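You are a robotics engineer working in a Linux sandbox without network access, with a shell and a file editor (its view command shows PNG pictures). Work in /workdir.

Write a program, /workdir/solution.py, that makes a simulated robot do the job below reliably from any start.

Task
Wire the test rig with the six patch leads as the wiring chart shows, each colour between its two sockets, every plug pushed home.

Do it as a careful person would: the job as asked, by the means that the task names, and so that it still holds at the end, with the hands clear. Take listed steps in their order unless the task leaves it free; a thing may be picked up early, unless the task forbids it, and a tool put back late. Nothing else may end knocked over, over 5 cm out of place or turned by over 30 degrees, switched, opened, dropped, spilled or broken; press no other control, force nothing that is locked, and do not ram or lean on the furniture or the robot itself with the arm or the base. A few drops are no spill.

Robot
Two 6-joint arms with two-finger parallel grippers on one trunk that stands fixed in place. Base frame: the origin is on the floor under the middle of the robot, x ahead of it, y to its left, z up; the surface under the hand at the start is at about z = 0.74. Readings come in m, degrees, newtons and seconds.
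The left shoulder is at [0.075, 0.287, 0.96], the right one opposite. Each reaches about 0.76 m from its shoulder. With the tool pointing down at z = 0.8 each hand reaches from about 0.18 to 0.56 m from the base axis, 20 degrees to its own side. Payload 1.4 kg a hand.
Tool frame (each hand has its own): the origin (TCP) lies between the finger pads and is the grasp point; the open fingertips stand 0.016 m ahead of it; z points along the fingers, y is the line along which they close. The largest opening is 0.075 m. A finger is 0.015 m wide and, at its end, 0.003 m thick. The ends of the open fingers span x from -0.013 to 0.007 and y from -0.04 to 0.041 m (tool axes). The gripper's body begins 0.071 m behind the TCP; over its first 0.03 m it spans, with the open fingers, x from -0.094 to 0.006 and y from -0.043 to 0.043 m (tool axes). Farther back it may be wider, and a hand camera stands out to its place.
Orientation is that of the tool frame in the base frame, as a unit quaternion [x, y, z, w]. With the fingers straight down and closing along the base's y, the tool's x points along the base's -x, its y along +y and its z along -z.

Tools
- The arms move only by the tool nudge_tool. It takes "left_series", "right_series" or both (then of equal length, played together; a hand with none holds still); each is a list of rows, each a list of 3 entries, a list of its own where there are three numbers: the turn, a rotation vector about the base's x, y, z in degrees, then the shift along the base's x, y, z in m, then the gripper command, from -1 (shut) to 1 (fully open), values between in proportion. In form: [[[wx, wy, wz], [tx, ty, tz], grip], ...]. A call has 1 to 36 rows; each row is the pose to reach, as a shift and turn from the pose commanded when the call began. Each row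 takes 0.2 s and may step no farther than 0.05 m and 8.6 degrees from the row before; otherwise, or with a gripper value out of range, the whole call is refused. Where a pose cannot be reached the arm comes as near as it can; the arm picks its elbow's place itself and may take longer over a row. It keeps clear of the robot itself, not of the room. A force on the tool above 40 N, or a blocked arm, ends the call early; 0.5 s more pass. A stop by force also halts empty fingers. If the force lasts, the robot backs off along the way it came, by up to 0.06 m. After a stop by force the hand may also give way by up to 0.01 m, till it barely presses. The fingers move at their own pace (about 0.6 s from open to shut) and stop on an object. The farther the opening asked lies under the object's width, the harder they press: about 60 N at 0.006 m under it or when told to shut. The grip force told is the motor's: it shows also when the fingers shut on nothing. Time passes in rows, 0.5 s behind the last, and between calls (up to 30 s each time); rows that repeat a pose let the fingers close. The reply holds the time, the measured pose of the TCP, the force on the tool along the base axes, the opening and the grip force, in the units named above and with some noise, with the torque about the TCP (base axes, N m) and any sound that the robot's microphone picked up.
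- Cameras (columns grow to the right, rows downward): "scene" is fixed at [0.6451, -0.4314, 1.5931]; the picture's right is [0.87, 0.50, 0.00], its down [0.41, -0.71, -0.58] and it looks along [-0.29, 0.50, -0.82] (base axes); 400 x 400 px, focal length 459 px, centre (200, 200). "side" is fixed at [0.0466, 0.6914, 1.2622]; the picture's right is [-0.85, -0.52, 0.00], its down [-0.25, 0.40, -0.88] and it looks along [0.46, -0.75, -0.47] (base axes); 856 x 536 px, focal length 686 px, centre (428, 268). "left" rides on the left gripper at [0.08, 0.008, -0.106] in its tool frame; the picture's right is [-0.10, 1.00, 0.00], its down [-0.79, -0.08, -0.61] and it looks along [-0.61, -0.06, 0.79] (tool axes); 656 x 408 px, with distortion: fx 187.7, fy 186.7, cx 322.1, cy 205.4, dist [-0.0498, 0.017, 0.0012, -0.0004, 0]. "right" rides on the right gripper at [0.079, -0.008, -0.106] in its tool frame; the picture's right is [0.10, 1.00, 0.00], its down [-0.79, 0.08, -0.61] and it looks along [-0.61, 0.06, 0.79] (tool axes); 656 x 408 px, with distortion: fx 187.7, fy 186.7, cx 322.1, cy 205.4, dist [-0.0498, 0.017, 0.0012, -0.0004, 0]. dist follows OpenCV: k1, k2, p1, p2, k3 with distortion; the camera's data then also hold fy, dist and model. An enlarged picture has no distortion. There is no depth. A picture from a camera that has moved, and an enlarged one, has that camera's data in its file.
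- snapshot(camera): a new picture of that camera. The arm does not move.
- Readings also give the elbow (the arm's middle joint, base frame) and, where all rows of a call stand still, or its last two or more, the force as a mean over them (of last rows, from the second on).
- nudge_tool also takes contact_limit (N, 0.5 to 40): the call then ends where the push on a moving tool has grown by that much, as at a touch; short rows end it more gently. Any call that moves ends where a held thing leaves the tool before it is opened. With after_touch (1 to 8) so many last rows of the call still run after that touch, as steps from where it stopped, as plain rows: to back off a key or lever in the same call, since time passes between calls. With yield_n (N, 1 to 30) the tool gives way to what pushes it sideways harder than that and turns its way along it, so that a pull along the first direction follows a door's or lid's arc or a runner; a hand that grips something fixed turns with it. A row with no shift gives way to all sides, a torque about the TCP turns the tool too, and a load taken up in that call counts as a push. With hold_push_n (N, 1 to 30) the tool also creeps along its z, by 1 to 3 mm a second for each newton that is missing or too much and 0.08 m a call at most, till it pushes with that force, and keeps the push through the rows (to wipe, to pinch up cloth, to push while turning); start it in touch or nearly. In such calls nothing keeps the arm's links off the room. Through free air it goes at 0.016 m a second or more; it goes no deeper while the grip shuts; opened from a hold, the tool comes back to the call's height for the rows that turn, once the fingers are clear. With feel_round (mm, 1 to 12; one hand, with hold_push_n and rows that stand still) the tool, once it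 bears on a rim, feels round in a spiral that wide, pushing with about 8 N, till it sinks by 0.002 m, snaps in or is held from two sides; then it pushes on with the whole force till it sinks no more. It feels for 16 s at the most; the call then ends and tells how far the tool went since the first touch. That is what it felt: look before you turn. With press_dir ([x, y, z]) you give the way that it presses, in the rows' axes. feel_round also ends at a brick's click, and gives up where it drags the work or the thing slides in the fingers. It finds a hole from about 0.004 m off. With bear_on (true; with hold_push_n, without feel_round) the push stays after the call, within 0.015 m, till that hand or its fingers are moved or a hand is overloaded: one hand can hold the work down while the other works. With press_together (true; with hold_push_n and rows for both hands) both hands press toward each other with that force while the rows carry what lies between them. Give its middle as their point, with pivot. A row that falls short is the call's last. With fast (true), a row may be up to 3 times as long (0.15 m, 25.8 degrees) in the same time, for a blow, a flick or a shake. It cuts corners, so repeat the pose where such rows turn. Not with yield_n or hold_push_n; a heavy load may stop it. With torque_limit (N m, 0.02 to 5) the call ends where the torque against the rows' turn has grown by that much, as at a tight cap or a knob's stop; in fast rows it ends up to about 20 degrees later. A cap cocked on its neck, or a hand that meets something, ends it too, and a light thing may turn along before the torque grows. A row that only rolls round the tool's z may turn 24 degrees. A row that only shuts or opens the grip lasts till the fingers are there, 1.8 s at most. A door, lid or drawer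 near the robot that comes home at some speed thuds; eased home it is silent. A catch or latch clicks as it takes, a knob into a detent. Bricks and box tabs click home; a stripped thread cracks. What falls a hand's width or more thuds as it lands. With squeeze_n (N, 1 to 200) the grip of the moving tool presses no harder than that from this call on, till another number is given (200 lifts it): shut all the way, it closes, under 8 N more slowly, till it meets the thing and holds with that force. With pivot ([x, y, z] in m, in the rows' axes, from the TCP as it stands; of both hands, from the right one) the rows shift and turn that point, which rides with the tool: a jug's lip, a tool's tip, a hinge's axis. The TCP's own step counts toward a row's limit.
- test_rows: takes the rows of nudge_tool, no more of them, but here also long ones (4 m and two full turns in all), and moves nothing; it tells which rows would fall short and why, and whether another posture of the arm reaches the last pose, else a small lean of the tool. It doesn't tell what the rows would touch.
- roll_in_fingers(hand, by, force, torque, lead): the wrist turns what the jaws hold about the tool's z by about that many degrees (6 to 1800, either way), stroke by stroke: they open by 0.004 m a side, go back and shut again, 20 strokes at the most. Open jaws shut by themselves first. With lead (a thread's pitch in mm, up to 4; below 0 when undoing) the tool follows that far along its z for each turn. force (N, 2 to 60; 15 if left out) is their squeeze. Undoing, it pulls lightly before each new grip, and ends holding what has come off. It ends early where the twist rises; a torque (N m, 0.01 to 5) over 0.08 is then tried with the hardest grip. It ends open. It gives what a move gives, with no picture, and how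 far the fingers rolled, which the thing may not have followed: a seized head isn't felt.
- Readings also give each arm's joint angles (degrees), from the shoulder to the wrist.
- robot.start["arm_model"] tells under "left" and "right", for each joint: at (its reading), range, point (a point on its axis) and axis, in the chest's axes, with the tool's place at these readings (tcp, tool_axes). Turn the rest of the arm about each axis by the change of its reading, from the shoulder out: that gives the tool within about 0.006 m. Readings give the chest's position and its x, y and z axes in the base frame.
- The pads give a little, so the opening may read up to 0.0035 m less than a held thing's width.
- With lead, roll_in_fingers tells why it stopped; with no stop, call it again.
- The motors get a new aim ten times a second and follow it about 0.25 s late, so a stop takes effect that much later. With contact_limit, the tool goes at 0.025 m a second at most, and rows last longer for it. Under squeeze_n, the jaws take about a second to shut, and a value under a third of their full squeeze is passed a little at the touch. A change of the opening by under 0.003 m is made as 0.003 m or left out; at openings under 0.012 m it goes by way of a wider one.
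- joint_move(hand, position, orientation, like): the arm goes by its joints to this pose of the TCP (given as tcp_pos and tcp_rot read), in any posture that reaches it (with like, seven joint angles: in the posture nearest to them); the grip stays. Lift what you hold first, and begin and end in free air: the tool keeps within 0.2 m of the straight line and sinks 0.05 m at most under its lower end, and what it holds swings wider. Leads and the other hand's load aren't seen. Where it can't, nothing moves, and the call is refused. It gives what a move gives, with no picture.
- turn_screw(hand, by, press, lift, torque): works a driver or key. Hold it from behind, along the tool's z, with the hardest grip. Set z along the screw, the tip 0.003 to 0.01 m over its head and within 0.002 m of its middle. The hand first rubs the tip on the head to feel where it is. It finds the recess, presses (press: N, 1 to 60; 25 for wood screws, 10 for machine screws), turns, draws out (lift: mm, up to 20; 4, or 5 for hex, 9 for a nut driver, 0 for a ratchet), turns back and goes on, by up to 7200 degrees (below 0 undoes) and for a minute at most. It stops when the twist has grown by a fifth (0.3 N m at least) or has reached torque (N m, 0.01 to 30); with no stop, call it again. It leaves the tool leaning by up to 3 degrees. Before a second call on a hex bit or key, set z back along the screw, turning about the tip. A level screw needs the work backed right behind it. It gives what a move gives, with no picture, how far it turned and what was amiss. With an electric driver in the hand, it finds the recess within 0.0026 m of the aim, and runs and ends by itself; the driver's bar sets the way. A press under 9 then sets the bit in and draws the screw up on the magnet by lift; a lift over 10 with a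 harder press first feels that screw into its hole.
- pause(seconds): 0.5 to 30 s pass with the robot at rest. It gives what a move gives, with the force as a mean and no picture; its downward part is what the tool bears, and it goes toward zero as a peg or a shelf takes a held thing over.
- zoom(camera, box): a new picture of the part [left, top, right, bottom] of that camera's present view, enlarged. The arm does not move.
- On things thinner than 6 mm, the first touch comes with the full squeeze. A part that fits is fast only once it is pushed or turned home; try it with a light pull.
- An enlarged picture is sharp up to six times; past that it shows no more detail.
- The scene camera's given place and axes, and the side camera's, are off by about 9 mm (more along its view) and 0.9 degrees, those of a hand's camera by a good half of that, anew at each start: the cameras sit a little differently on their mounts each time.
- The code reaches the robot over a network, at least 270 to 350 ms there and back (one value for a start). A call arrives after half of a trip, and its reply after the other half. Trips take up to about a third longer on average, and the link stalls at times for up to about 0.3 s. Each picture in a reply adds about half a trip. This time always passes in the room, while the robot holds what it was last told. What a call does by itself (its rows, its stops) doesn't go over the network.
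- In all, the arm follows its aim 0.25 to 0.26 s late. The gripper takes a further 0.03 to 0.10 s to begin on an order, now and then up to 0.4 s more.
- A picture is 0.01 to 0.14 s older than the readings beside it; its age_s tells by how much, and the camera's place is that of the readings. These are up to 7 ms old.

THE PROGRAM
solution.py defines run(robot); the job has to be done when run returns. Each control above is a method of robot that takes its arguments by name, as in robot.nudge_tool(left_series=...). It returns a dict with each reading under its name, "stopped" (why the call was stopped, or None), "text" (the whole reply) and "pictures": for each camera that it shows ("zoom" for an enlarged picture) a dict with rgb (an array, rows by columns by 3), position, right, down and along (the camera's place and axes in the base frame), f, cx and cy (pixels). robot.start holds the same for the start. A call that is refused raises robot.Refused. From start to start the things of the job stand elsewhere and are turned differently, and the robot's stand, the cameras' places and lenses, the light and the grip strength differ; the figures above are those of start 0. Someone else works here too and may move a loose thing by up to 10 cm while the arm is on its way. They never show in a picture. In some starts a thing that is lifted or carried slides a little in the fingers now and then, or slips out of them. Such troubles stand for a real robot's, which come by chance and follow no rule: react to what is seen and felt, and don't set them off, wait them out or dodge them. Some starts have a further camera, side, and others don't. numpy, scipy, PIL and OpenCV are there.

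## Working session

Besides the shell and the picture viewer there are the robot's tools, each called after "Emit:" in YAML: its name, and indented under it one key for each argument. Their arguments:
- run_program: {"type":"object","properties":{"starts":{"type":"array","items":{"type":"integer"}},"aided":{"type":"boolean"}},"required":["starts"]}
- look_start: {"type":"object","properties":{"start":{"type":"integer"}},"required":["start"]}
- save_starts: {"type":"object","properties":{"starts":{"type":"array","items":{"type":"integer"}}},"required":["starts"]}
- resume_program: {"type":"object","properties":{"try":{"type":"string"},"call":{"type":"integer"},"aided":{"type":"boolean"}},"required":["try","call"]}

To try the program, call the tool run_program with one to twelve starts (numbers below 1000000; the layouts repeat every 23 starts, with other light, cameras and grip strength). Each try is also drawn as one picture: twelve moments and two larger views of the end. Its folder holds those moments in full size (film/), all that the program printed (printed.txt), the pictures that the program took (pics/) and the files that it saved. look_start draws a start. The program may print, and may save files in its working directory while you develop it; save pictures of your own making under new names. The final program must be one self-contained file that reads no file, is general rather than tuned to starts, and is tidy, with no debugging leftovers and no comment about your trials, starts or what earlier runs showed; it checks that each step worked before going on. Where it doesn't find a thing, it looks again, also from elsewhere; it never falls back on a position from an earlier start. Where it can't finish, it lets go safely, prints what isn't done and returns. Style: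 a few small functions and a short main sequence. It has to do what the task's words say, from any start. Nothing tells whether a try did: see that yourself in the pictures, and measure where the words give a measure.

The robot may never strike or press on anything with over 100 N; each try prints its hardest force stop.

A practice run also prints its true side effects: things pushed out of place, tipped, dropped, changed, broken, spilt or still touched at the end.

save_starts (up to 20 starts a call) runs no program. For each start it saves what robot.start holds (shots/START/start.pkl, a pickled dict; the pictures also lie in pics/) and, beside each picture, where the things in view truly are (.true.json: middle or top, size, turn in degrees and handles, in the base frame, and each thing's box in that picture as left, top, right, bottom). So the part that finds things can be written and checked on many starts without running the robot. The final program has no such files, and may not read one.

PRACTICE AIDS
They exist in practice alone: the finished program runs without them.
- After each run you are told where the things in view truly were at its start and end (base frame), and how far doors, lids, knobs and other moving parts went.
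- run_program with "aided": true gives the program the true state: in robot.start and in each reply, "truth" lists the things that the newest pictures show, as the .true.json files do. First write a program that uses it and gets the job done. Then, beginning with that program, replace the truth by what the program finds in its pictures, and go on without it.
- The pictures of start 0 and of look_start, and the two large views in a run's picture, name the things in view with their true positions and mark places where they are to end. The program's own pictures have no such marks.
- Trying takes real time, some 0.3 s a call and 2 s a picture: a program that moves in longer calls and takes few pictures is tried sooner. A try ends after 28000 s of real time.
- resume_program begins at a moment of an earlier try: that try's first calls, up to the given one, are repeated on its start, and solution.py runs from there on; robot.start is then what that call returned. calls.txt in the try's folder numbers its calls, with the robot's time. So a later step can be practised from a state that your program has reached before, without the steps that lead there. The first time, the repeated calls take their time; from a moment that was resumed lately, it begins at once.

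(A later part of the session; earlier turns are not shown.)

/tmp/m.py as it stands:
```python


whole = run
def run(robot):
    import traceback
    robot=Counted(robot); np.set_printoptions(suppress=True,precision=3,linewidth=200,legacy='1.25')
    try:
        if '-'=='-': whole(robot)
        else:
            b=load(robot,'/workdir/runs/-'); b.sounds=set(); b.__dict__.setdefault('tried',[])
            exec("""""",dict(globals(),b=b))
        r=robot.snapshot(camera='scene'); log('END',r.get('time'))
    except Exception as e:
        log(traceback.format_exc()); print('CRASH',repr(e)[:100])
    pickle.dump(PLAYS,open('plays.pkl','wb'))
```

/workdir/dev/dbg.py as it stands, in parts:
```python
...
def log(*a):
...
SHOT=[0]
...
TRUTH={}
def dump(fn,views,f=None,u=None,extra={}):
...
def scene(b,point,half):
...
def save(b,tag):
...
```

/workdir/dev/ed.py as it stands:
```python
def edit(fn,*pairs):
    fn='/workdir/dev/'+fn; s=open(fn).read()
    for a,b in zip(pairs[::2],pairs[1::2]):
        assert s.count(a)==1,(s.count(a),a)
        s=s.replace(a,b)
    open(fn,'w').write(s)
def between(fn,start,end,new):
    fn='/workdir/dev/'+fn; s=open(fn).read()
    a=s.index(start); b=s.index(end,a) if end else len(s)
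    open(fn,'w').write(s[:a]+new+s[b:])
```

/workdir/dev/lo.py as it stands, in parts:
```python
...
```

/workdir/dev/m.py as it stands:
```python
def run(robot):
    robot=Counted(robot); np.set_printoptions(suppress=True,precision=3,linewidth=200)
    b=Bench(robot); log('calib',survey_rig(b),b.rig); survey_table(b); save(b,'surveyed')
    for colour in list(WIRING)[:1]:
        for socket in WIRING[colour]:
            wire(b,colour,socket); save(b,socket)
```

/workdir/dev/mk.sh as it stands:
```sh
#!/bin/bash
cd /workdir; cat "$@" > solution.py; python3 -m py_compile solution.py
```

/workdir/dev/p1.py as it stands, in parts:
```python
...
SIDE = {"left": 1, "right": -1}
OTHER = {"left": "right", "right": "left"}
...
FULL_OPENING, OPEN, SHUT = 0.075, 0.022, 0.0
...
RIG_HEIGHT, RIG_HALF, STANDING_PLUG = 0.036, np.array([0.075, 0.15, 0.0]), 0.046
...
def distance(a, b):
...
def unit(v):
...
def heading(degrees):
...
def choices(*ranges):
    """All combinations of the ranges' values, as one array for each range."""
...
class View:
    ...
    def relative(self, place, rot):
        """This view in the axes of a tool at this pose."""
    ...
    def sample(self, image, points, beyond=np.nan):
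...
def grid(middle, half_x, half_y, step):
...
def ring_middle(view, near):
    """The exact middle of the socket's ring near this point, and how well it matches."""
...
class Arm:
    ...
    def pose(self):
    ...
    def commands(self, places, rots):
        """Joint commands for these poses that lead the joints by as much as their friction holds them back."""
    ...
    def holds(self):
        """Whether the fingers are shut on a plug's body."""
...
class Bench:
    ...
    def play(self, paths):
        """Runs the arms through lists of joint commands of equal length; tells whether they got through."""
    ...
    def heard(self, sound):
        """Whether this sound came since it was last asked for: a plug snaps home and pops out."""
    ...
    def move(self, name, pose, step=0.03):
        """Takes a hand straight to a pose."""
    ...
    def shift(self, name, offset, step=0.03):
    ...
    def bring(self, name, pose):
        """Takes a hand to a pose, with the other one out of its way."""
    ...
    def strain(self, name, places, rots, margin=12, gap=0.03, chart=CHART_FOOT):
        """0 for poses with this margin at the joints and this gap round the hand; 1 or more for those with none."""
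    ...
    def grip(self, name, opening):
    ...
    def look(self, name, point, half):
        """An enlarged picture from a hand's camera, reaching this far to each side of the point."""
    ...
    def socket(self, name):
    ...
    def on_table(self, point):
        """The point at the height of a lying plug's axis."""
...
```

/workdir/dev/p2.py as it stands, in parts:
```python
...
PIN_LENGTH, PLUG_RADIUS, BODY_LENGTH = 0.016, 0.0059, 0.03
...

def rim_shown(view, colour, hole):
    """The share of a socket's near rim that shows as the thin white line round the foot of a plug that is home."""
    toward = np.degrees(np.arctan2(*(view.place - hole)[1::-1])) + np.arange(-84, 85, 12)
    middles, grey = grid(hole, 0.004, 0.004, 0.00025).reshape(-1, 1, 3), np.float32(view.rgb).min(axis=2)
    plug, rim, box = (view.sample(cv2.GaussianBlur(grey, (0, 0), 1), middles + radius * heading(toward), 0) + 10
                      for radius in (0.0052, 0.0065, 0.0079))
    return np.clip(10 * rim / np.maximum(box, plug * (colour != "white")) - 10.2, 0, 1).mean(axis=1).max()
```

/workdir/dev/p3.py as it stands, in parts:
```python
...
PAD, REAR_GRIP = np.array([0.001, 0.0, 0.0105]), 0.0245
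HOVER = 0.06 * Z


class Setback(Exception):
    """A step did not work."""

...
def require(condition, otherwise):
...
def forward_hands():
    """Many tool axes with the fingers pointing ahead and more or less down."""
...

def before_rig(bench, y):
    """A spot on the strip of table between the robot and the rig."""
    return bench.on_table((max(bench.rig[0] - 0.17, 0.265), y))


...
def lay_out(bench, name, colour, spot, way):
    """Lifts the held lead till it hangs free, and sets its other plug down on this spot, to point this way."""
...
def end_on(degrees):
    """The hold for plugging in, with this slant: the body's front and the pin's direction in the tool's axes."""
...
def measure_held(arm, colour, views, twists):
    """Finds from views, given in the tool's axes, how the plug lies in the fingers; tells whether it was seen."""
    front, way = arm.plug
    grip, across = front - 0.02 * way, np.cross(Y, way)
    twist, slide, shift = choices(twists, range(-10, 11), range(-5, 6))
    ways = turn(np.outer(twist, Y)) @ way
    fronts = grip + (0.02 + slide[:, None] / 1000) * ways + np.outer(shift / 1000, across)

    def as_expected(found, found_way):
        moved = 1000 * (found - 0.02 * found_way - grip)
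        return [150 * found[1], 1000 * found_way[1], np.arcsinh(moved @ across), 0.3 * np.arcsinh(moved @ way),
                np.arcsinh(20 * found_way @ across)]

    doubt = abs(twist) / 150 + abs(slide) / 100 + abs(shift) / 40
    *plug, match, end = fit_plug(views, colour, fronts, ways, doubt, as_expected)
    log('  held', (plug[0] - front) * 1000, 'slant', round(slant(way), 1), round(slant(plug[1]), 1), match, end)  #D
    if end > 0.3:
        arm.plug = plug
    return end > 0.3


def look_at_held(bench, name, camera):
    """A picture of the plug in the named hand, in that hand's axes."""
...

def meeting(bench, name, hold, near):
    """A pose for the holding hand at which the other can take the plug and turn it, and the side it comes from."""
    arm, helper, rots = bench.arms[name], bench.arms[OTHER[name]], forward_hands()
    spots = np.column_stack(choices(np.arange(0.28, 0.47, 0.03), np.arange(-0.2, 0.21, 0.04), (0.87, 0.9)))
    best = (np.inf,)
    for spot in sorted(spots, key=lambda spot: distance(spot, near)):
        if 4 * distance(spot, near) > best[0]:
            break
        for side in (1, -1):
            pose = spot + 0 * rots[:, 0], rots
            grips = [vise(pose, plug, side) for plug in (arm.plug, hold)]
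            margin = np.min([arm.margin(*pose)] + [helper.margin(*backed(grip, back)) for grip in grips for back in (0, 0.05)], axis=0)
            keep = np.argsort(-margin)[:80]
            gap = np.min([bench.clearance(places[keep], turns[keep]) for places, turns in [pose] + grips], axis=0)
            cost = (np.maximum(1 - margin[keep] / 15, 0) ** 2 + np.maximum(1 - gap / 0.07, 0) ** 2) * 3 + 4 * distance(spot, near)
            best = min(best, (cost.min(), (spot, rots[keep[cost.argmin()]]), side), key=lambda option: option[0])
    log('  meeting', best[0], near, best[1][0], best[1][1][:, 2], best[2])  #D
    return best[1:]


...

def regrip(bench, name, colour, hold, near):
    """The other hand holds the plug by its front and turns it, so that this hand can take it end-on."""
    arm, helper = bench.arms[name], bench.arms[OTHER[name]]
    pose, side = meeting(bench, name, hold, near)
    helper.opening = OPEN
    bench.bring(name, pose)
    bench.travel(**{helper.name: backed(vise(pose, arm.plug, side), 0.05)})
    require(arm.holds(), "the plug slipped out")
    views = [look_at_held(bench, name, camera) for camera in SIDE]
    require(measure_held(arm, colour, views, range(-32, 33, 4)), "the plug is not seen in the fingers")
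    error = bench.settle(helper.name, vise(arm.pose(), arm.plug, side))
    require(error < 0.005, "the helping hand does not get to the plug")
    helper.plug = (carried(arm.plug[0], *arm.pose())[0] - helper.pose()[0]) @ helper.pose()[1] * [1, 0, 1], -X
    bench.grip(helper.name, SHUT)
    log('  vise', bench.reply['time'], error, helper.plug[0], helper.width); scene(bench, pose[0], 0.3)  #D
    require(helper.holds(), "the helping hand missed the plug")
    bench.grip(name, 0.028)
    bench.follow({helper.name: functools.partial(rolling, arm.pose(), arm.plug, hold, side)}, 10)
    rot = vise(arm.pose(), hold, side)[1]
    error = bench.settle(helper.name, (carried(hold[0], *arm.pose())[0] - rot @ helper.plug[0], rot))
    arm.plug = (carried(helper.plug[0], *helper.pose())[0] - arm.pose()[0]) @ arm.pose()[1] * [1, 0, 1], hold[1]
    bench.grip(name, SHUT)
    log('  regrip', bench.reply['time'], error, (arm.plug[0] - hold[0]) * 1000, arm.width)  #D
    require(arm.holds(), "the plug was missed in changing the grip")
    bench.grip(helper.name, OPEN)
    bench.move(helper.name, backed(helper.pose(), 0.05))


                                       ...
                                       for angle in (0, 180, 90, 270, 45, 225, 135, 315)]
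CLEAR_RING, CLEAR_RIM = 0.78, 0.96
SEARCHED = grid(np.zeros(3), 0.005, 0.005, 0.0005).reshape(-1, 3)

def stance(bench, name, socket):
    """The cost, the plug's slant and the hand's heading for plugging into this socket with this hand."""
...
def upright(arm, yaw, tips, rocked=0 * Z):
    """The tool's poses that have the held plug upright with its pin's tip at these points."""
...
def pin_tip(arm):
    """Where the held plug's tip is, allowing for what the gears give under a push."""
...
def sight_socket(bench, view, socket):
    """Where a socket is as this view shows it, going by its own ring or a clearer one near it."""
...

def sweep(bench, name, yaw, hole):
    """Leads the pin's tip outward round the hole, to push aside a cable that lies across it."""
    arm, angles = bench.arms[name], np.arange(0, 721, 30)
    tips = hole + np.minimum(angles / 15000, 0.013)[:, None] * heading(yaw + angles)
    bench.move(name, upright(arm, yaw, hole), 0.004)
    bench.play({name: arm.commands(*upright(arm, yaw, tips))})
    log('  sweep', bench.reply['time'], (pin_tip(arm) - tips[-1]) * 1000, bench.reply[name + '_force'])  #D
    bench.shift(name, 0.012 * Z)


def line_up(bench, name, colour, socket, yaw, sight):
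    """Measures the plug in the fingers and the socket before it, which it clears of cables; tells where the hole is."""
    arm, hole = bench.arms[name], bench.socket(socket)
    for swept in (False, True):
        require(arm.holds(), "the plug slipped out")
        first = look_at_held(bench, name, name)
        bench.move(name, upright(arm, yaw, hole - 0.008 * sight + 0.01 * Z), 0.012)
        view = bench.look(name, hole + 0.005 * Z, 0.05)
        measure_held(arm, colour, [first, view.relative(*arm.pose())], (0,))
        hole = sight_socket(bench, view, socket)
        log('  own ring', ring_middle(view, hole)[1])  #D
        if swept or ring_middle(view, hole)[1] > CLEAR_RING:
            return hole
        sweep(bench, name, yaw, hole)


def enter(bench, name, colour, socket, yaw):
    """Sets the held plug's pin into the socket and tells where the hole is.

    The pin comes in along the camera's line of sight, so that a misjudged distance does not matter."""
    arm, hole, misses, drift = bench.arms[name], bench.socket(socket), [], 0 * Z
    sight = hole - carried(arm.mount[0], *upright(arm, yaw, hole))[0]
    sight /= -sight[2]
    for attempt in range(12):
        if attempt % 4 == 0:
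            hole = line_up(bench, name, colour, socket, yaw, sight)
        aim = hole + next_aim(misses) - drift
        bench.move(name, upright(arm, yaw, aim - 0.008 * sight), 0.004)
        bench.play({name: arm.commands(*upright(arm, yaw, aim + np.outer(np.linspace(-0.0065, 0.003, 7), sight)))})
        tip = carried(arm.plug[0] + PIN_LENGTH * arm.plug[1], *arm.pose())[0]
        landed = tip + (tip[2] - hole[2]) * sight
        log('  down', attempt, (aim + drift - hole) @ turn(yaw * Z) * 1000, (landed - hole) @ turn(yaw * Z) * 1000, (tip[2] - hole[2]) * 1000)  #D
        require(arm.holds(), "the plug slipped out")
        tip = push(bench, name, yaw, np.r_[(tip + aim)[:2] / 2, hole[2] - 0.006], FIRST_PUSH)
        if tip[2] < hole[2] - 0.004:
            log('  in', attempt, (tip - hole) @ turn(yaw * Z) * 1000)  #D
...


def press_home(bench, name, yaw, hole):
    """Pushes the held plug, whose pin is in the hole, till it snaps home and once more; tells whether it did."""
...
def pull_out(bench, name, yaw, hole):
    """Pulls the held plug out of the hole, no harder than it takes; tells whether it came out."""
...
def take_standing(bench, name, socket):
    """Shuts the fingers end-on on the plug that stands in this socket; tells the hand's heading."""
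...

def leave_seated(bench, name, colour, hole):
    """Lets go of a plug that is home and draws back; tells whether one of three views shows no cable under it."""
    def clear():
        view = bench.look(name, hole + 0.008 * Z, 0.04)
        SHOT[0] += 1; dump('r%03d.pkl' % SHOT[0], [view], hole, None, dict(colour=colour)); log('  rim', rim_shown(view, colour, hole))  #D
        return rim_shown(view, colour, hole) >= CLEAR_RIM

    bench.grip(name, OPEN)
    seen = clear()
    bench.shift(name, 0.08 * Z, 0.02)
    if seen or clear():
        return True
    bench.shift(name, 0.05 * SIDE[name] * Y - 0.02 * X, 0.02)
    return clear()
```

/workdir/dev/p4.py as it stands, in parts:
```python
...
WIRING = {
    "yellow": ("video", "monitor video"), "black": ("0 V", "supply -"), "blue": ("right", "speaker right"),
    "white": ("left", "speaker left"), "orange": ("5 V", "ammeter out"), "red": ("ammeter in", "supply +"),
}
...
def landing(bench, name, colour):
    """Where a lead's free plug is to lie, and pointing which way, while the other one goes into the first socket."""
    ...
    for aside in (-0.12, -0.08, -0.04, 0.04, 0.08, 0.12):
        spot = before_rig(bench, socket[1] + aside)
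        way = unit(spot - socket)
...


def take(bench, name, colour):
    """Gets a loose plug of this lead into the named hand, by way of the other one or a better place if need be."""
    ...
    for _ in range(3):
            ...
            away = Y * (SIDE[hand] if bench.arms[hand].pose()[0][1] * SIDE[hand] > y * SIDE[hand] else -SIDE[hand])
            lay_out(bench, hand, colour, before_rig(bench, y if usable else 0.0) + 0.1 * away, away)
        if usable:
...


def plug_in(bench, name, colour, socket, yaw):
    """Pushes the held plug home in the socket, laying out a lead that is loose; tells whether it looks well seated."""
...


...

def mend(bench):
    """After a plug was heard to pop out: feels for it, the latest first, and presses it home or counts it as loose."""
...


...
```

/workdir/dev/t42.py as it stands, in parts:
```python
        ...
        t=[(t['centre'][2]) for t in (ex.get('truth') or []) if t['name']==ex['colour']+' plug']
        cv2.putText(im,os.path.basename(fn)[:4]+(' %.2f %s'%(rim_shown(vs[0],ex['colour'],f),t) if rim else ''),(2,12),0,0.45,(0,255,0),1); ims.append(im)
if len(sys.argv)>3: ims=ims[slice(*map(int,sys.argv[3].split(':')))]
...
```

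View /workdir/v/a.png

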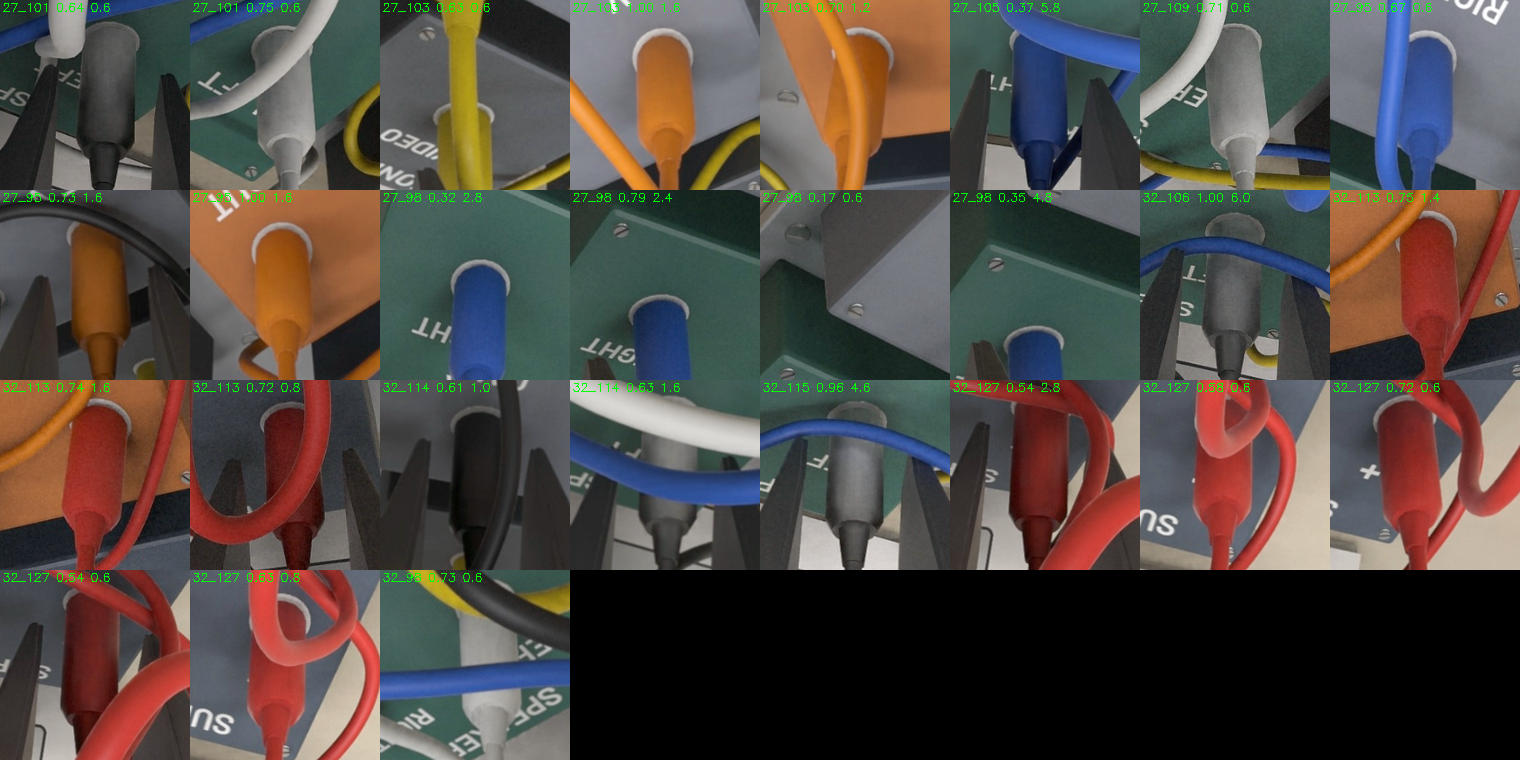

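```bash
cd /workdir; mkdir -p dev_old; for i in 1 2 3 4; do cp dev/p$i.py dev_old/p${i}_f.py; done; python3 dev/t49.py 2>&1 | tail -60
```

```text
red 107 rim [0.58 0.73 0.96 1.   1.  ] h [0.6   1.    1.2   1.2   1.392 1.6  ]
orange 98 rim [0.79 0.98 0.99 0.99 1.  ] h [0.6 1.  1.4 1.4 1.6 1.6]
yellow 98 rim [0.93 0.97 0.98 0.99 1.  ] h [0.6 1.  1.2 1.2 1.2 1.2]
blue 103 rim [0.35 0.81 0.99 0.99 1.  ] h [0.6   0.8   1.    1.2   1.212 2.4  ]
white 91 rim [0.69 0.76 0.88 0.99 1.  ] h [0.6   0.6   0.64  1.2   2.016 6.   ]
black 97 rim [0.81 0.98 0.99 0.99 1.  ] h [0.6 0.8 1.  1.  1.2 1.4]
rt101/r063.pkl ('white', 0.786) [0.72 0.6  0.02]
rt101/r064.pkl ('white', 0.786) [0.8  3.2  0.29]
rt101/r065.pkl ('white', 0.786) [0.71 3.   0.54]
rt113/r063.pkl ('white', 0.787) [1.  3.8 0.4]
rt113/r077.pkl ('orange', 0.785) [0.99 2.8  0.93]
rt113/r088.pkl ('red', 0.784) [0.91 1.6  0.49]
rt113/r089.pkl ('red', 0.784) [0.76 1.8  0.59]
rt113/r090.pkl ('red', 0.784) [0.82 1.6  0.63]
rt113/r094.pkl ('red', 0.784) [0.74 3.6  0.25]
rt113/r095.pkl ('red', 0.784) [0.57 4.2  0.38]
rt113/r096.pkl ('red', 0.784) [0.66 1.8  0.65]
27
```

```bash
cd /workdir; python3 dev/t42.py 032_start113 white,orange,red; grep -n "STATE\|^== " runs/032_start113/log.txt | cut -c1-70
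```

```text
32
19:STATE 50 surveyed
20:== 138.3 yellow video right 0.0559 20 210 [0.4451, -0.0658, 0.7776]
42:STATE 100 video
43:== 243.6 yellow monitor video right 0.1439 25 210 [0.51, -0.0108, 0
62:STATE 141 monitor video
63:== 325.1 black 0 V left 0.0827 20 150 [0.4457, -0.0268, 0.7776]
85:STATE 189 0 V
86:== 422.3 black supply - left 0.0534 20 160 [0.5113, 0.0752, 0.7776]
111:STATE 240 supply -
112:== 527.7 blue right right 0.0579 20 200 [0.4445, -0.1048, 0.7776]
137:STATE 294 right
138:== 632.9 blue speaker right right 0.0363 20 200 [0.5079, -0.1408, 
157:STATE 334 speaker right
158:== 711.3 white left right 0.042 20 200 [0.4439, -0.1438, 0.7776]
193:== again 858.9 left
214:STATE 438 left
215:== 916.7 white speaker left right 0.0494 20 200 [0.5086, -0.0968, 
238:STATE 486 speaker left
239:== 1010.5 orange 5 V left 0.0708 20 150 [0.4463, 0.0122, 0.7776]
261:STATE 537 5 V
262:== 1107.1 orange ammeter out left 0.0486 20 150 [0.4473, 0.0762, 0
282:STATE 580 ammeter out
283:== 1194.2 red ammeter in left 0.0679 20 170 [0.4479, 0.1122, 0.777
317:== again 1348.9 ammeter in
341:== again 1416.1 ammeter in
365:STATE 730 ammeter in
366:== 1481.3 red supply + left 0.0574 20 170 [0.5119, 0.1112, 0.7776]
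390:STATE 777 supply +
```

View /workdir/v/a.png

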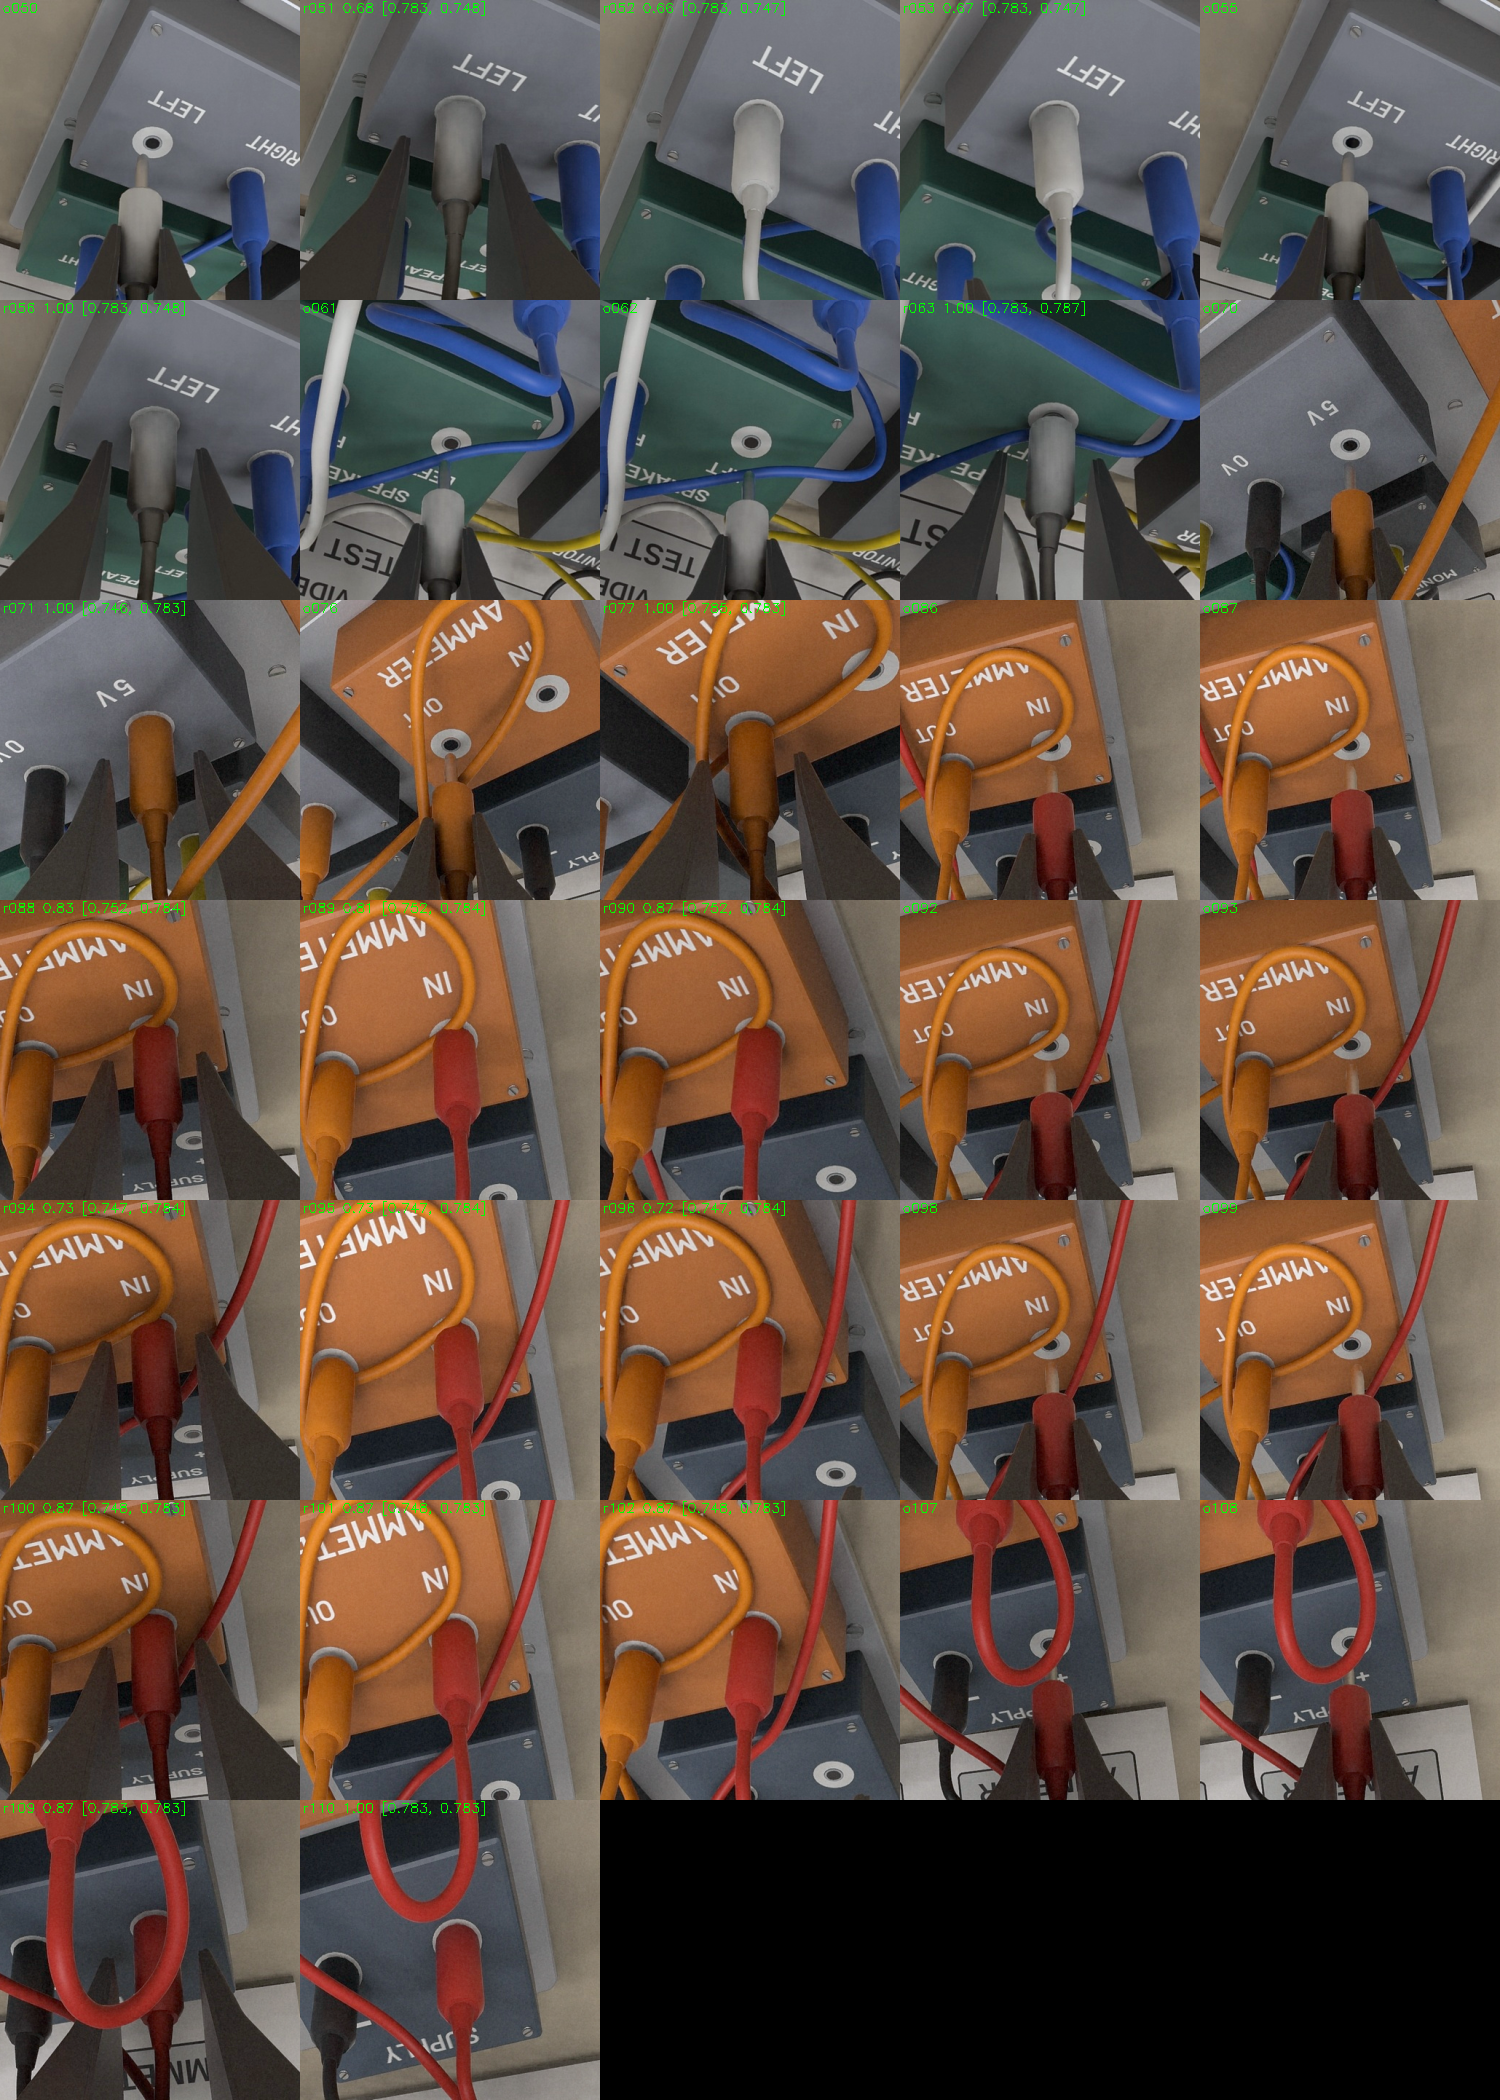

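```bash
cd /workdir; cat > dev/t50.py <<'E'
import glob,re,numpy as np,ast
for fn in sorted(glob.glob('/workdir/runs/032_*/log.txt')):
    out=[]
    for l in open(fn):
        if l.startswith('== ') and 'again' not in l: col=l.split()[2]
        if l.startswith('  meeting'):
            c=float(l.split()[1]); near,spot=[np.array(ast.literal_eval(x)) for x in re.findall(r'\[[^\]]*\]',l)[:2]]
            a=near+[0.15,0,-0.058]; out.append('%s%.0f(%.1f)'%(col[0],100*np.linalg.norm(spot-a),c))
    print(fn.split('/')[-2][9:],' '.join(out))
E
python3 dev/t50.py; cat dev/t40.py; grep -n "SETBACK\|meeting\|^== " runs/032_start122/log.txt | sed -n 12,50p | cut -c1-150
```

```text
103 y16(0.0) y16(0.0) b16(0.0) b16(0.0) b17(0.1) b20(0.2) w20(0.2) w20(0.2) o15(0.0) o15(0.1) r22(0.3) r22(0.3)
106 y10(0.5) y10(0.5) b11(0.5) b17(0.5) b13(0.5) b16(0.8) w20(0.9) w20(0.9) w20(0.9) o12(0.5) o21(0.8) r14(1.1) r14(1.1)
110 y19(0.2) y19(0.2) b19(0.3) b19(0.3) b16(0.2) b14(0.5) w17(0.3) w15(0.6) o13(0.2) o11(0.4) r16(0.7) r16(0.7)
112 y19(0.1) y19(0.2) b17(0.1) b17(0.1) b17(0.2) b22(0.3) w18(0.3) w22(0.3) o16(0.1) o19(0.2) r17(0.2) r17(0.2)
113 y18(0.2) y18(0.2) b18(0.2) b18(0.2) b17(0.3) b13(0.4) w15(0.5) w15(0.5) o13(0.2) o18(0.4) r13(0.6) r13(0.6)
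114 y18(0.2) y19(0.2) b16(0.1) b16(0.1) b16(0.1) b16(0.3) b20(0.4) w22(0.5) w22(0.6) o16(0.2) o12(0.4) r16(0.3) r19(0.5)
115 y18(0.2) y18(0.3) b18(0.3) b19(0.3) b15(0.3) b12(0.4) w15(0.5) w15(0.5) o13(0.2) o11(0.4) r16(0.7) r16(0.7)
116 y16(0.1) y18(0.1) b15(0.2) b15(0.2) b17(0.1) b15(0.1) w17(0.1) w18(0.1) o17(0.2) o17(0.2) r24(0.4) r24(0.4)
120 y17(0.2) y17(0.2) b17(0.1) b17(0.1) b17(0.2) b23(0.3) w24(0.4) w24(0.4) o16(0.1) o20(0.2) r17(0.2) r20(0.2)
122 y21(0.3) y24(0.3) b21(0.2) b21(0.2) b19(0.3) b24(0.4) w26(0.5) w26(0.5) w21(0.5) w21(0.5) w26(0.5) w26(0.5) w26(0.5) w21(0.5) o18(0.2) o18(0.2) r17(0.1) r17(0.1) w17(0.5)
127 y10(0.5) y10(0.5) b9(0.6) b12(0.6) b16(0.6) b14(0.8) w19(0.7) w18(0.9) o9(0.4) o19(0.7) r12(0.3) r14(0.2)
98 y14(0.1) y14(0.1) b15(0.1) b15(0.1) b17(0.1) b16(0.1) w15(0.1) w15(0.1) o17(0.1) o17(0.2)
exec(open('/workdir/dev/lo.py').read())
import json
done={}
for run in sorted(glob.glob('/workdir/runs/02[4-9]_*')+glob.glob('/workdir/runs/03*')):
    st=glob.glob(run+'/state_*.pkl'); s=int(run.split('start')[1])
    if st and 'calib' in open(run+'/log.txt').read(): done[s%23]=(s,min(st,key=lambda f:int(f.split('_')[-1][:-4])))
for k,(s,fn) in sorted(done.items()):
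    b=bench_of(fn); b.setbacks=0; b.wired={}; b.dice=np.random.default_rng(0); b.lying={}
    th=[t for f in glob.glob(f'/workdir/shots/{k}/pics/*.true.json') for t in json.load(open(f))['things']]
    pl={c:{tuple(t['centre']):t['yaw'] for t in th if t['name']==c+' plug'} for c in COLOURS}
    out=[]
    for c in pl:
        if pl[c]:
            r=sorted(min(best_grasp(b,h,np.array(p)+0.009*heading(y-90),heading(y-90))[0] for h in SIDE) for p,y in pl[c].items())
            if r[0]>0.25: out.append(f'{c} {np.round(r,2)} {list(pl[c])[0][:2]}')
    so=[]
    for c in WIRING:
        name=hand_for(b,c); arm=b.arms[name]
        for sk in WIRING[c]:
            cost,d,yaw=stance(b,name,sk); arm.plug=end_on(d); q=arm.joints_for(*upright(arm,yaw,b.socket(sk)-0.016*Z))
            if cost>0.5 or q[2]<55: so.append(f'{sk}:{name[0]} {cost:.2f} s{d} J3 {q[2]:.0f}')
            b.wired[sk]=c
    print(k,s,b.rig[:2].round(2),out,so,[len(survey_postures(a,b.from_rig(RIG_MIDDLE),8)) for a in b.arms.values()])
135:  meeting 0.4222 [0.3491, -0.1968, 0.88] [0.28, -0.12, 0.9] [0.2745, 0.2304, -0.9336] 1
151:== 657.7 white left right 0.0222 20 190 [0.4991, -0.2358, 0.7765]
164:  meeting 0.5466 [0.3491, -0.2358, 0.88] [0.28, -0.12, 0.9] [0.2745, 0.2304, -0.9336] 1
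181:== 774.2 white speaker left right 0.0253 20 190 [0.5631, -0.1878, 0.7765]
185:  meeting 0.5466 [0.3491, -0.2358, 0.88] [0.28, -0.12, 0.9] [0.2745, 0.2304, -0.9336] 1
219:SETBACK 914.7 the plug does not snap home
221:== 928.5 white speaker left right 0.0301 20 190 [0.5631, -0.1878, 0.7765]
226:  meeting 0.4713 [0.3491, -0.2358, 0.88] [0.34, -0.12, 0.9] [0.7319, 0.129, -0.6691] -1
228:SETBACK 957.3 the plug is not seen in the fingers
230:== 979.3 white speaker left right 0.0824 20 190 [0.5631, -0.1878, 0.7765]
234:  meeting 0.4713 [0.3491, -0.2358, 0.88] [0.34, -0.12, 0.9] [0.7319, 0.129, -0.6691] -1
236:SETBACK 1007.3 the plug is not seen in the fingers
238:== 1031.4 white speaker left right 0.0652 20 180 [0.5631, -0.1878, 0.7765]
242:  meeting 0.5466 [0.3491, -0.2358, 0.88] [0.28, -0.12, 0.9] [0.2745, 0.2304, -0.9336] 1
245:SETBACK 1072.2 the helping hand missed the plug
247:== again 1093.1 left
289:SETBACK 1211.0 the plug does not snap home
291:== 1225.8 white left right 0.0772 20 190 [0.4991, -0.2358, 0.7765]
296:  meeting 0.5466 [0.3491, -0.2358, 0.88] [0.28, -0.12, 0.9] [0.2745, 0.2304, -0.9336] 1
299:SETBACK 1272.2 the helping hand missed the plug
301:== 1292.6 white left right 0.1248 20 180 [0.4991, -0.2358, 0.7765]
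307:  meeting 0.5466 [0.3491, -0.2358, 0.88] [0.28, -0.12, 0.9] [0.2745, 0.2304, -0.9336] 1
309:SETBACK 1341.0 the plug is not seen in the fingers
311:== 1361.9 white left right 0.0844 20 170 [0.4991, -0.2358, 0.7765]
317:  meeting 0.4713 [0.3491, -0.2358, 0.88] [0.34, -0.12, 0.9] [0.7319, 0.129, -0.6691] -1
319:SETBACK 1395.1 the plug is not seen in the fingers
321:== 1416.2 orange 5 V right 0.0721 20 190 [0.4991, -0.0798, 0.7765]
333:  meeting 0.1715 [0.3491, -0.0798, 0.88] [0.34, -0.08, 0.9] [0.545, 0.3147, -0.7771] 1
350:== 1544.7 orange ammeter out right 0.0597 20 210 [0.4991, -0.0158, 0.7765]
354:  meeting 0.1715 [0.3491, -0.0798, 0.88] [0.34, -0.08, 0.9] [0.545, 0.3147, -0.7771] 1
369:== 1619.8 red ammeter in right 0.187 25 190 [0.4991, 0.0202, 0.7765]
375:  meeting 0.0958 [0.3491, 0.0202, 0.88] [0.34, 0.04, 0.87] [0.545, 0.3147, -0.7771] -1
393:== 1710.8 red supply + right 0.3249 35 200 [0.5631, 0.0202, 0.7765]
397:  meeting 0.1014 [0.3491, 0.0202, 0.88] [0.34, 0.04, 0.87] [0.433, 0.25, -0.866] 1
413:== 1792.8 white left right 0.0222 20 190 [0.4991, -0.2358, 0.7765]
419:  meeting 0.5406 [0.3491, -0.2358, 0.88] [0.4, -0.12, 0.9] [0.7912, 0.4568, -0.4067] -1
436:== 1880.4 white speaker left right 0.0253 20 190 [0.5631, -0.1878, 0.7765]
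442:SETBACK 1901.8 no loose plug lies within reach
443:== again 1908.3 left
```

```bash
cd /workdir/dev; cat > /tmp/e1.py <<'E'
import sys; sys.path.insert(0,'/workdir/dev')
from ed import *
between('p2.py','def rim_shown',None,'''def sits_flush(view, hole):
    """Whether the view shows a socket's white rim along the near side of a plug's foot, and no gap above that rim."""
    toward = heading(np.degrees(np.arctan2(*(view.place - hole)[1::-1])) + np.arange(-90, 91, 10))
    grey = np.log(cv2.GaussianBlur(np.float32(view.rgb).min(axis=2), (0, 0), 1) + 10)

    def contrast(points, offset):
        return view.sample(grey, points - offset, 0) - view.sample(grey, points + offset, 0)

    middles, heights = grid(hole, 0.008, 0.008, 0.0002).reshape(-1, 1, 3), np.arange(0.0006, 0.0061, 0.0002)
    rims = contrast(middles + 0.007 * toward, 0.0004 * toward)
    best = np.argmax((np.tanh(8 * rims) + np.tanh(2 * rims)).mean(axis=1))
    feet = contrast(middles[best] + PLUG_RADIUS * toward[3:-3] + heights[:, None, None] * Z, 0.0005 * Z)
    shown, height = np.tanh(8 * rims[best]).mean(), heights[abs(np.median(feet, axis=1)).clip(0.08).argmax()]
    log('  rim', round(float(shown), 2), round(height * 1000, 1)); TRUTH['rim'] = (shown, height * 1000)  #D
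    return shown > 0.85 and height < 0.0015
''')
edit('p3.py',
'''def before_rig(bench, y):
    """A spot on the strip of table between the robot and the rig."""
    return bench.on_table((max(bench.rig[0] - 0.17, 0.265), y))''',
'''def before_rig(bench, y, gap=0.135):
    """A spot on the strip of table between the robot and the rig, this far from the near sockets."""
    return bench.on_table((max(bench.rig[0] - gap, 0.265), y))''',
'''def meeting(bench, name, hold, near):
    """A pose for the holding hand at which the other can take the plug and turn it, and the side it comes from."""
    arm, helper, rots = bench.arms[name], bench.arms[OTHER[name]], forward_hands()
    spots = np.column_stack(choices(np.arange(0.28, 0.47, 0.03), np.arange(-0.2, 0.21, 0.04), (0.87, 0.9)))
    best = (np.inf,)
    for spot in sorted(spots, key=lambda spot: distance(spot, near)):
        if 4 * distance(spot, near) > best[0]:
            break
''','''def meeting(bench, name, hold, anchor):
    """A pose for the holding hand at which the other can take the plug and turn it, and the side it comes from.

    It lies within the cable's reach of the anchor, the top of the lead's first plug."""
    def remoteness(spot):
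        return 4 * distance(spot, anchor - 0.15 * X + 0.06 * Z) + 15 * max(distance(spot, anchor) - SLACK_REACH, 0)

    arm, helper, rots = bench.arms[name], bench.arms[OTHER[name]], forward_hands()
    spots = np.column_stack(choices(np.arange(0.28, 0.47, 0.03), np.arange(-0.2, 0.21, 0.04), (0.87, 0.9)))
    best = (np.inf,)
    for spot in sorted(spots, key=remoteness):
        if remoteness(spot) > best[0]:
            break
''',
'''** 2) * 3 + 4 * distance(spot, near)''','''** 2) * 3 + remoteness(spot)''',
'''log('  meeting', best[0], near,''','''log('  meeting', best[0], anchor,''',
'''def regrip(bench, name, colour, hold, near):''','''def regrip(bench, name, colour, hold, anchor):''',
'''meeting(bench, name, hold, near)
''','''meeting(bench, name, hold, anchor)
''',
'''    require(measure_held(arm, colour, views, range(-32, 33, 4)), "the plug is not seen in the fingers")
''','''    measure_held(arm, colour, views, range(-32, 33, 4))
''',
'''how the plug lies in the fingers; tells whether it was seen."""''','''how the plug lies in the fingers, if they show its front."""''',
'''        arm.plug = plug
    return end > 0.3
''','''        arm.plug = plug
''',
'''HOVER = 0.06 * Z
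''','''HOVER = 0.06 * Z

# How far apart a lead's plugs may be held with its cable still slack.
SLACK_REACH = 0.2
''',
'''CLEAR_RING, CLEAR_RIM = 0.78, 0.96
''','''CLEAR_RING = 0.78
''')
between('p3.py','def sweep(','def enter(','''def rake(bench, name, yaw, hole):
    """Leads the pin's tip in a spiral round the hole, as far out as there is room, to push cables aside."""
    arm, angles = bench.arms[name], np.arange(0, 901, 20)
    spiral = np.minimum(angles / 600, 1)[:, None] * heading(yaw + angles)
    tips = hole + np.multiply.outer(np.linspace(0.008, 0.028, 11), spiral)
    free = bench.strain(name, *upright(arm, yaw, tips), margin=3, gap=0.004) < 0.1
    tips = tips[free.cumprod(axis=0).sum(axis=0).clip(1) - 1, range(len(angles))]
    bench.move(name, upright(arm, yaw, hole), 0.004)
    bench.play({name: arm.commands(*upright(arm, yaw, tips))})
    log('  rake', bench.reply['time'], (distance(tips[-18::2], hole) * 1000).round(), (pin_tip(arm) - tips[-1]) * 1000, bench.reply[name + '_force'])  #D
    bench.move(name, upright(arm, yaw, hole + 0.004 * Z), 0.01)


def line_up(bench, name, colour, socket, yaw, sight, clear):
    """Measures the plug in the fingers and the socket before it, which it rakes unless it is clear; tells the hole."""
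    arm, hole = bench.arms[name], bench.socket(socket)
    for raked in (False, True):
        require(arm.holds(), "the plug slipped out")
        first = look_at_held(bench, name, name)
        bench.move(name, upright(arm, yaw, hole - 0.008 * sight + 0.01 * Z), 0.012)
        view = bench.look(name, hole + 0.005 * Z, 0.05)
        measure_held(arm, colour, [first, view.relative(*arm.pose())], (0,))
        hole = sight_socket(bench, view, socket)
        log('  own ring', ring_middle(view, hole)[1])  #D
        if raked or clear and ring_middle(view, hole)[1] > CLEAR_RING:
            return hole
        rake(bench, name, yaw, hole)


''')
edit('p3.py','def enter(bench, name, colour, socket, yaw):','def enter(bench, name, colour, socket, yaw, clear):',
'line_up(bench, name, colour, socket, yaw, sight)\n','line_up(bench, name, colour, socket, yaw, sight, clear)\n')
between('p3.py','def leave_seated',None,'''def leave_seated(bench, name, colour, hole):
    """Lets go of a plug that is home and draws back; tells whether one of three views shows no cable under it."""
    def flush():
        view = bench.look(name, hole + 0.008 * Z, 0.04)
        SHOT[0] += 1; dump('r%03d.pkl' % SHOT[0], [view], hole, None, dict(colour=colour))  #D
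        return sits_flush(view, hole)

    bench.grip(name, OPEN)
    seen = flush()
    bench.shift(name, 0.08 * Z, 0.02)
    if seen or flush():
        return True
    bench.shift(name, 0.05 * SIDE[name] * Y - 0.02 * X, 0.02)
    return flush()
''')
between('p4.py','def plug_in(','def mend(','''def draw_out(bench, name, yaw, anchor):
    """Carries the held plug some way from its anchored twin, so that their cable comes to lie differently."""
    arm = bench.arms[name]
    places, rots = upright(arm, yaw, anchor + SLACK_REACH * unit(heading(np.arange(0, 360, 30)) + 1.3 * Z) - 0.06 * Z)
    best = np.argmin(3 * bench.strain(name, places, rots) + bench.dice.random(len(places)))
    log('  draw out', places[best] - anchor)  #D
    bench.bring(name, (places[best], rots[best]))


def approach(bench, name, colour, socket, yaw, again):
    """Brings the held plug over the socket, with the rest of its lead laid out."""
    twins = [each for each in WIRING[colour] if each in bench.wired]
    if not twins:
        lay_out(bench, name, colour, *landing(bench, name, colour))
    elif again:
        draw_out(bench, name, yaw, bench.socket(*twins) + STANDING_PLUG * Z)
    bench.bring(name, upright(bench.arms[name], yaw, bench.socket(socket) + (HOVER if twins else 0.03 * (Z - X))))


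def unplug(bench, name, socket, yaw):
    """Pulls the held plug out of its socket; tells whether it came out."""
    if not pull_out(bench, name, yaw, bench.socket(socket)):
        return False
    del bench.wired[socket]
    require(bench.arms[name].holds(), "the plug slipped out")
    return True


def plug_in(bench, name, colour, socket, yaw):
    """Pushes the held plug home in the socket, and does it over while a cable seems to be caught under it."""
    for attempt in range(4):
        log('== again', bench.reply['time'], socket) if attempt else 0  #D
        approach(bench, name, colour, socket, yaw, again=attempt > 0)
        bench.heard("snap")
        hole = enter(bench, name, colour, socket, yaw, clear=attempt == 0)
        bench.wired[socket] = colour
        if press_home(bench, name, yaw, hole):
            if leave_seated(bench, name, colour, hole):
                return
            if attempt == 3:
                break
            yaw = take_standing(bench, name, socket)
        if not unplug(bench, name, socket, yaw):
            break
    require(socket in bench.wired, "the plug does not snap home")
    print(f"The plug in {socket} holds, but a cable may be caught under it.")


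def plug_anew(bench, name, socket):
    """Pulls a seated plug out and plugs it in again."""
    colour, yaw = bench.wired[socket], take_standing(bench, name, socket)
    log('== again', bench.reply['time'], socket, 'anew')  #D
    require(unplug(bench, name, socket, yaw), "the plug does not come out")
    plug_in(bench, name, colour, socket, yaw)


def connect(bench, name, colour, socket):
    """Puts a loose plug of this colour into the socket."""
    _, degrees, yaw = stance(bench, name, socket)
    log('==', bench.reply['time'], colour, socket, name, _, degrees, yaw, bench.socket(socket))  #D
    take(bench, name, colour)
    regrip(bench, name, colour, end_on(degrees), bench.socket(WIRING[colour][0]) + STANDING_PLUG * Z)
    plug_in(bench, name, colour, socket, yaw)
    scene(bench, bench.socket(socket) - 0.06 * X, 0.25); save(bench, socket)  #D


''')
edit('p4.py','''"black": ("0 V", "supply -"), "blue": ("right", "speaker right"),
    "white": ("left", "speaker left"), "orange"''','''"black": ("0 V", "supply -"), "white": ("left", "speaker left"),
    "blue": ("right", "speaker right"), "orange"''',
'spot = before_rig(bench, socket[1] + aside)','spot = before_rig(bench, socket[1] + aside, 0.17)',
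'before_rig(bench, y if usable else 0.0) + 0.1 * away','before_rig(bench, y if usable else 0.0, 0.12) + 0.1 * away')
E
python3 /tmp/e1.py; sed -i "s/(' %.2f %s'%(rim_shown(vs\[0\],ex\['colour'\],f),t) if rim else '')/(' %d %.2f %.1f %s'%(sits_flush(vs[0],f),*TRUTH['rim'],t) if rim else '')/" t42.py; sed -i "s/\[:2\]\]$/[:2]]/; s/a=near+\[0.15,0,-0.058\]/a=near/; s/032_\*/'+__import__('sys').argv[1]+'_*/" t50.py
cd /workdir; dev/r.sh 032_start113/state_486.pkl "
b.setbacks=0
yaw=take_standing(b,'right','speaker left'); unplug(b,'right','speaker left',yaw)
approach(b,'right','white','speaker left',yaw,True); b.heard('snap')
hole=enter(b,'right','white','speaker left',yaw,False); b.wired['speaker left']='white'
log(press_home(b,'right',yaw,hole), leave_seated(b,'right','white',hole)); tr(b,'white',cam='scene'); scene(b,hole,0.2)"
```

```text
(no output)
```

```bash
cd /workdir; dev/r.sh 032_start113/state_580.pkl "
b.setbacks=0
for name,colour,sk in (('left','orange','ammeter out'),('right','white','speaker left')):
  for k in range(3):
    log('== test',sk,k)
    yaw=take_standing(b,name,sk); unplug(b,name,sk,yaw)
    approach(b,name,colour,sk,yaw,True); b.heard('snap')
    hole=enter(b,name,colour,sk,yaw,False); b.wired[sk]=colour
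    h=press_home(b,name,yaw,hole); s=leave_seated(b,name,colour,hole); log('RESULT',h,s); tr(b,colour,cam='scene'); scene(b,hole,0.2)
"
```

```text
(no output)
```

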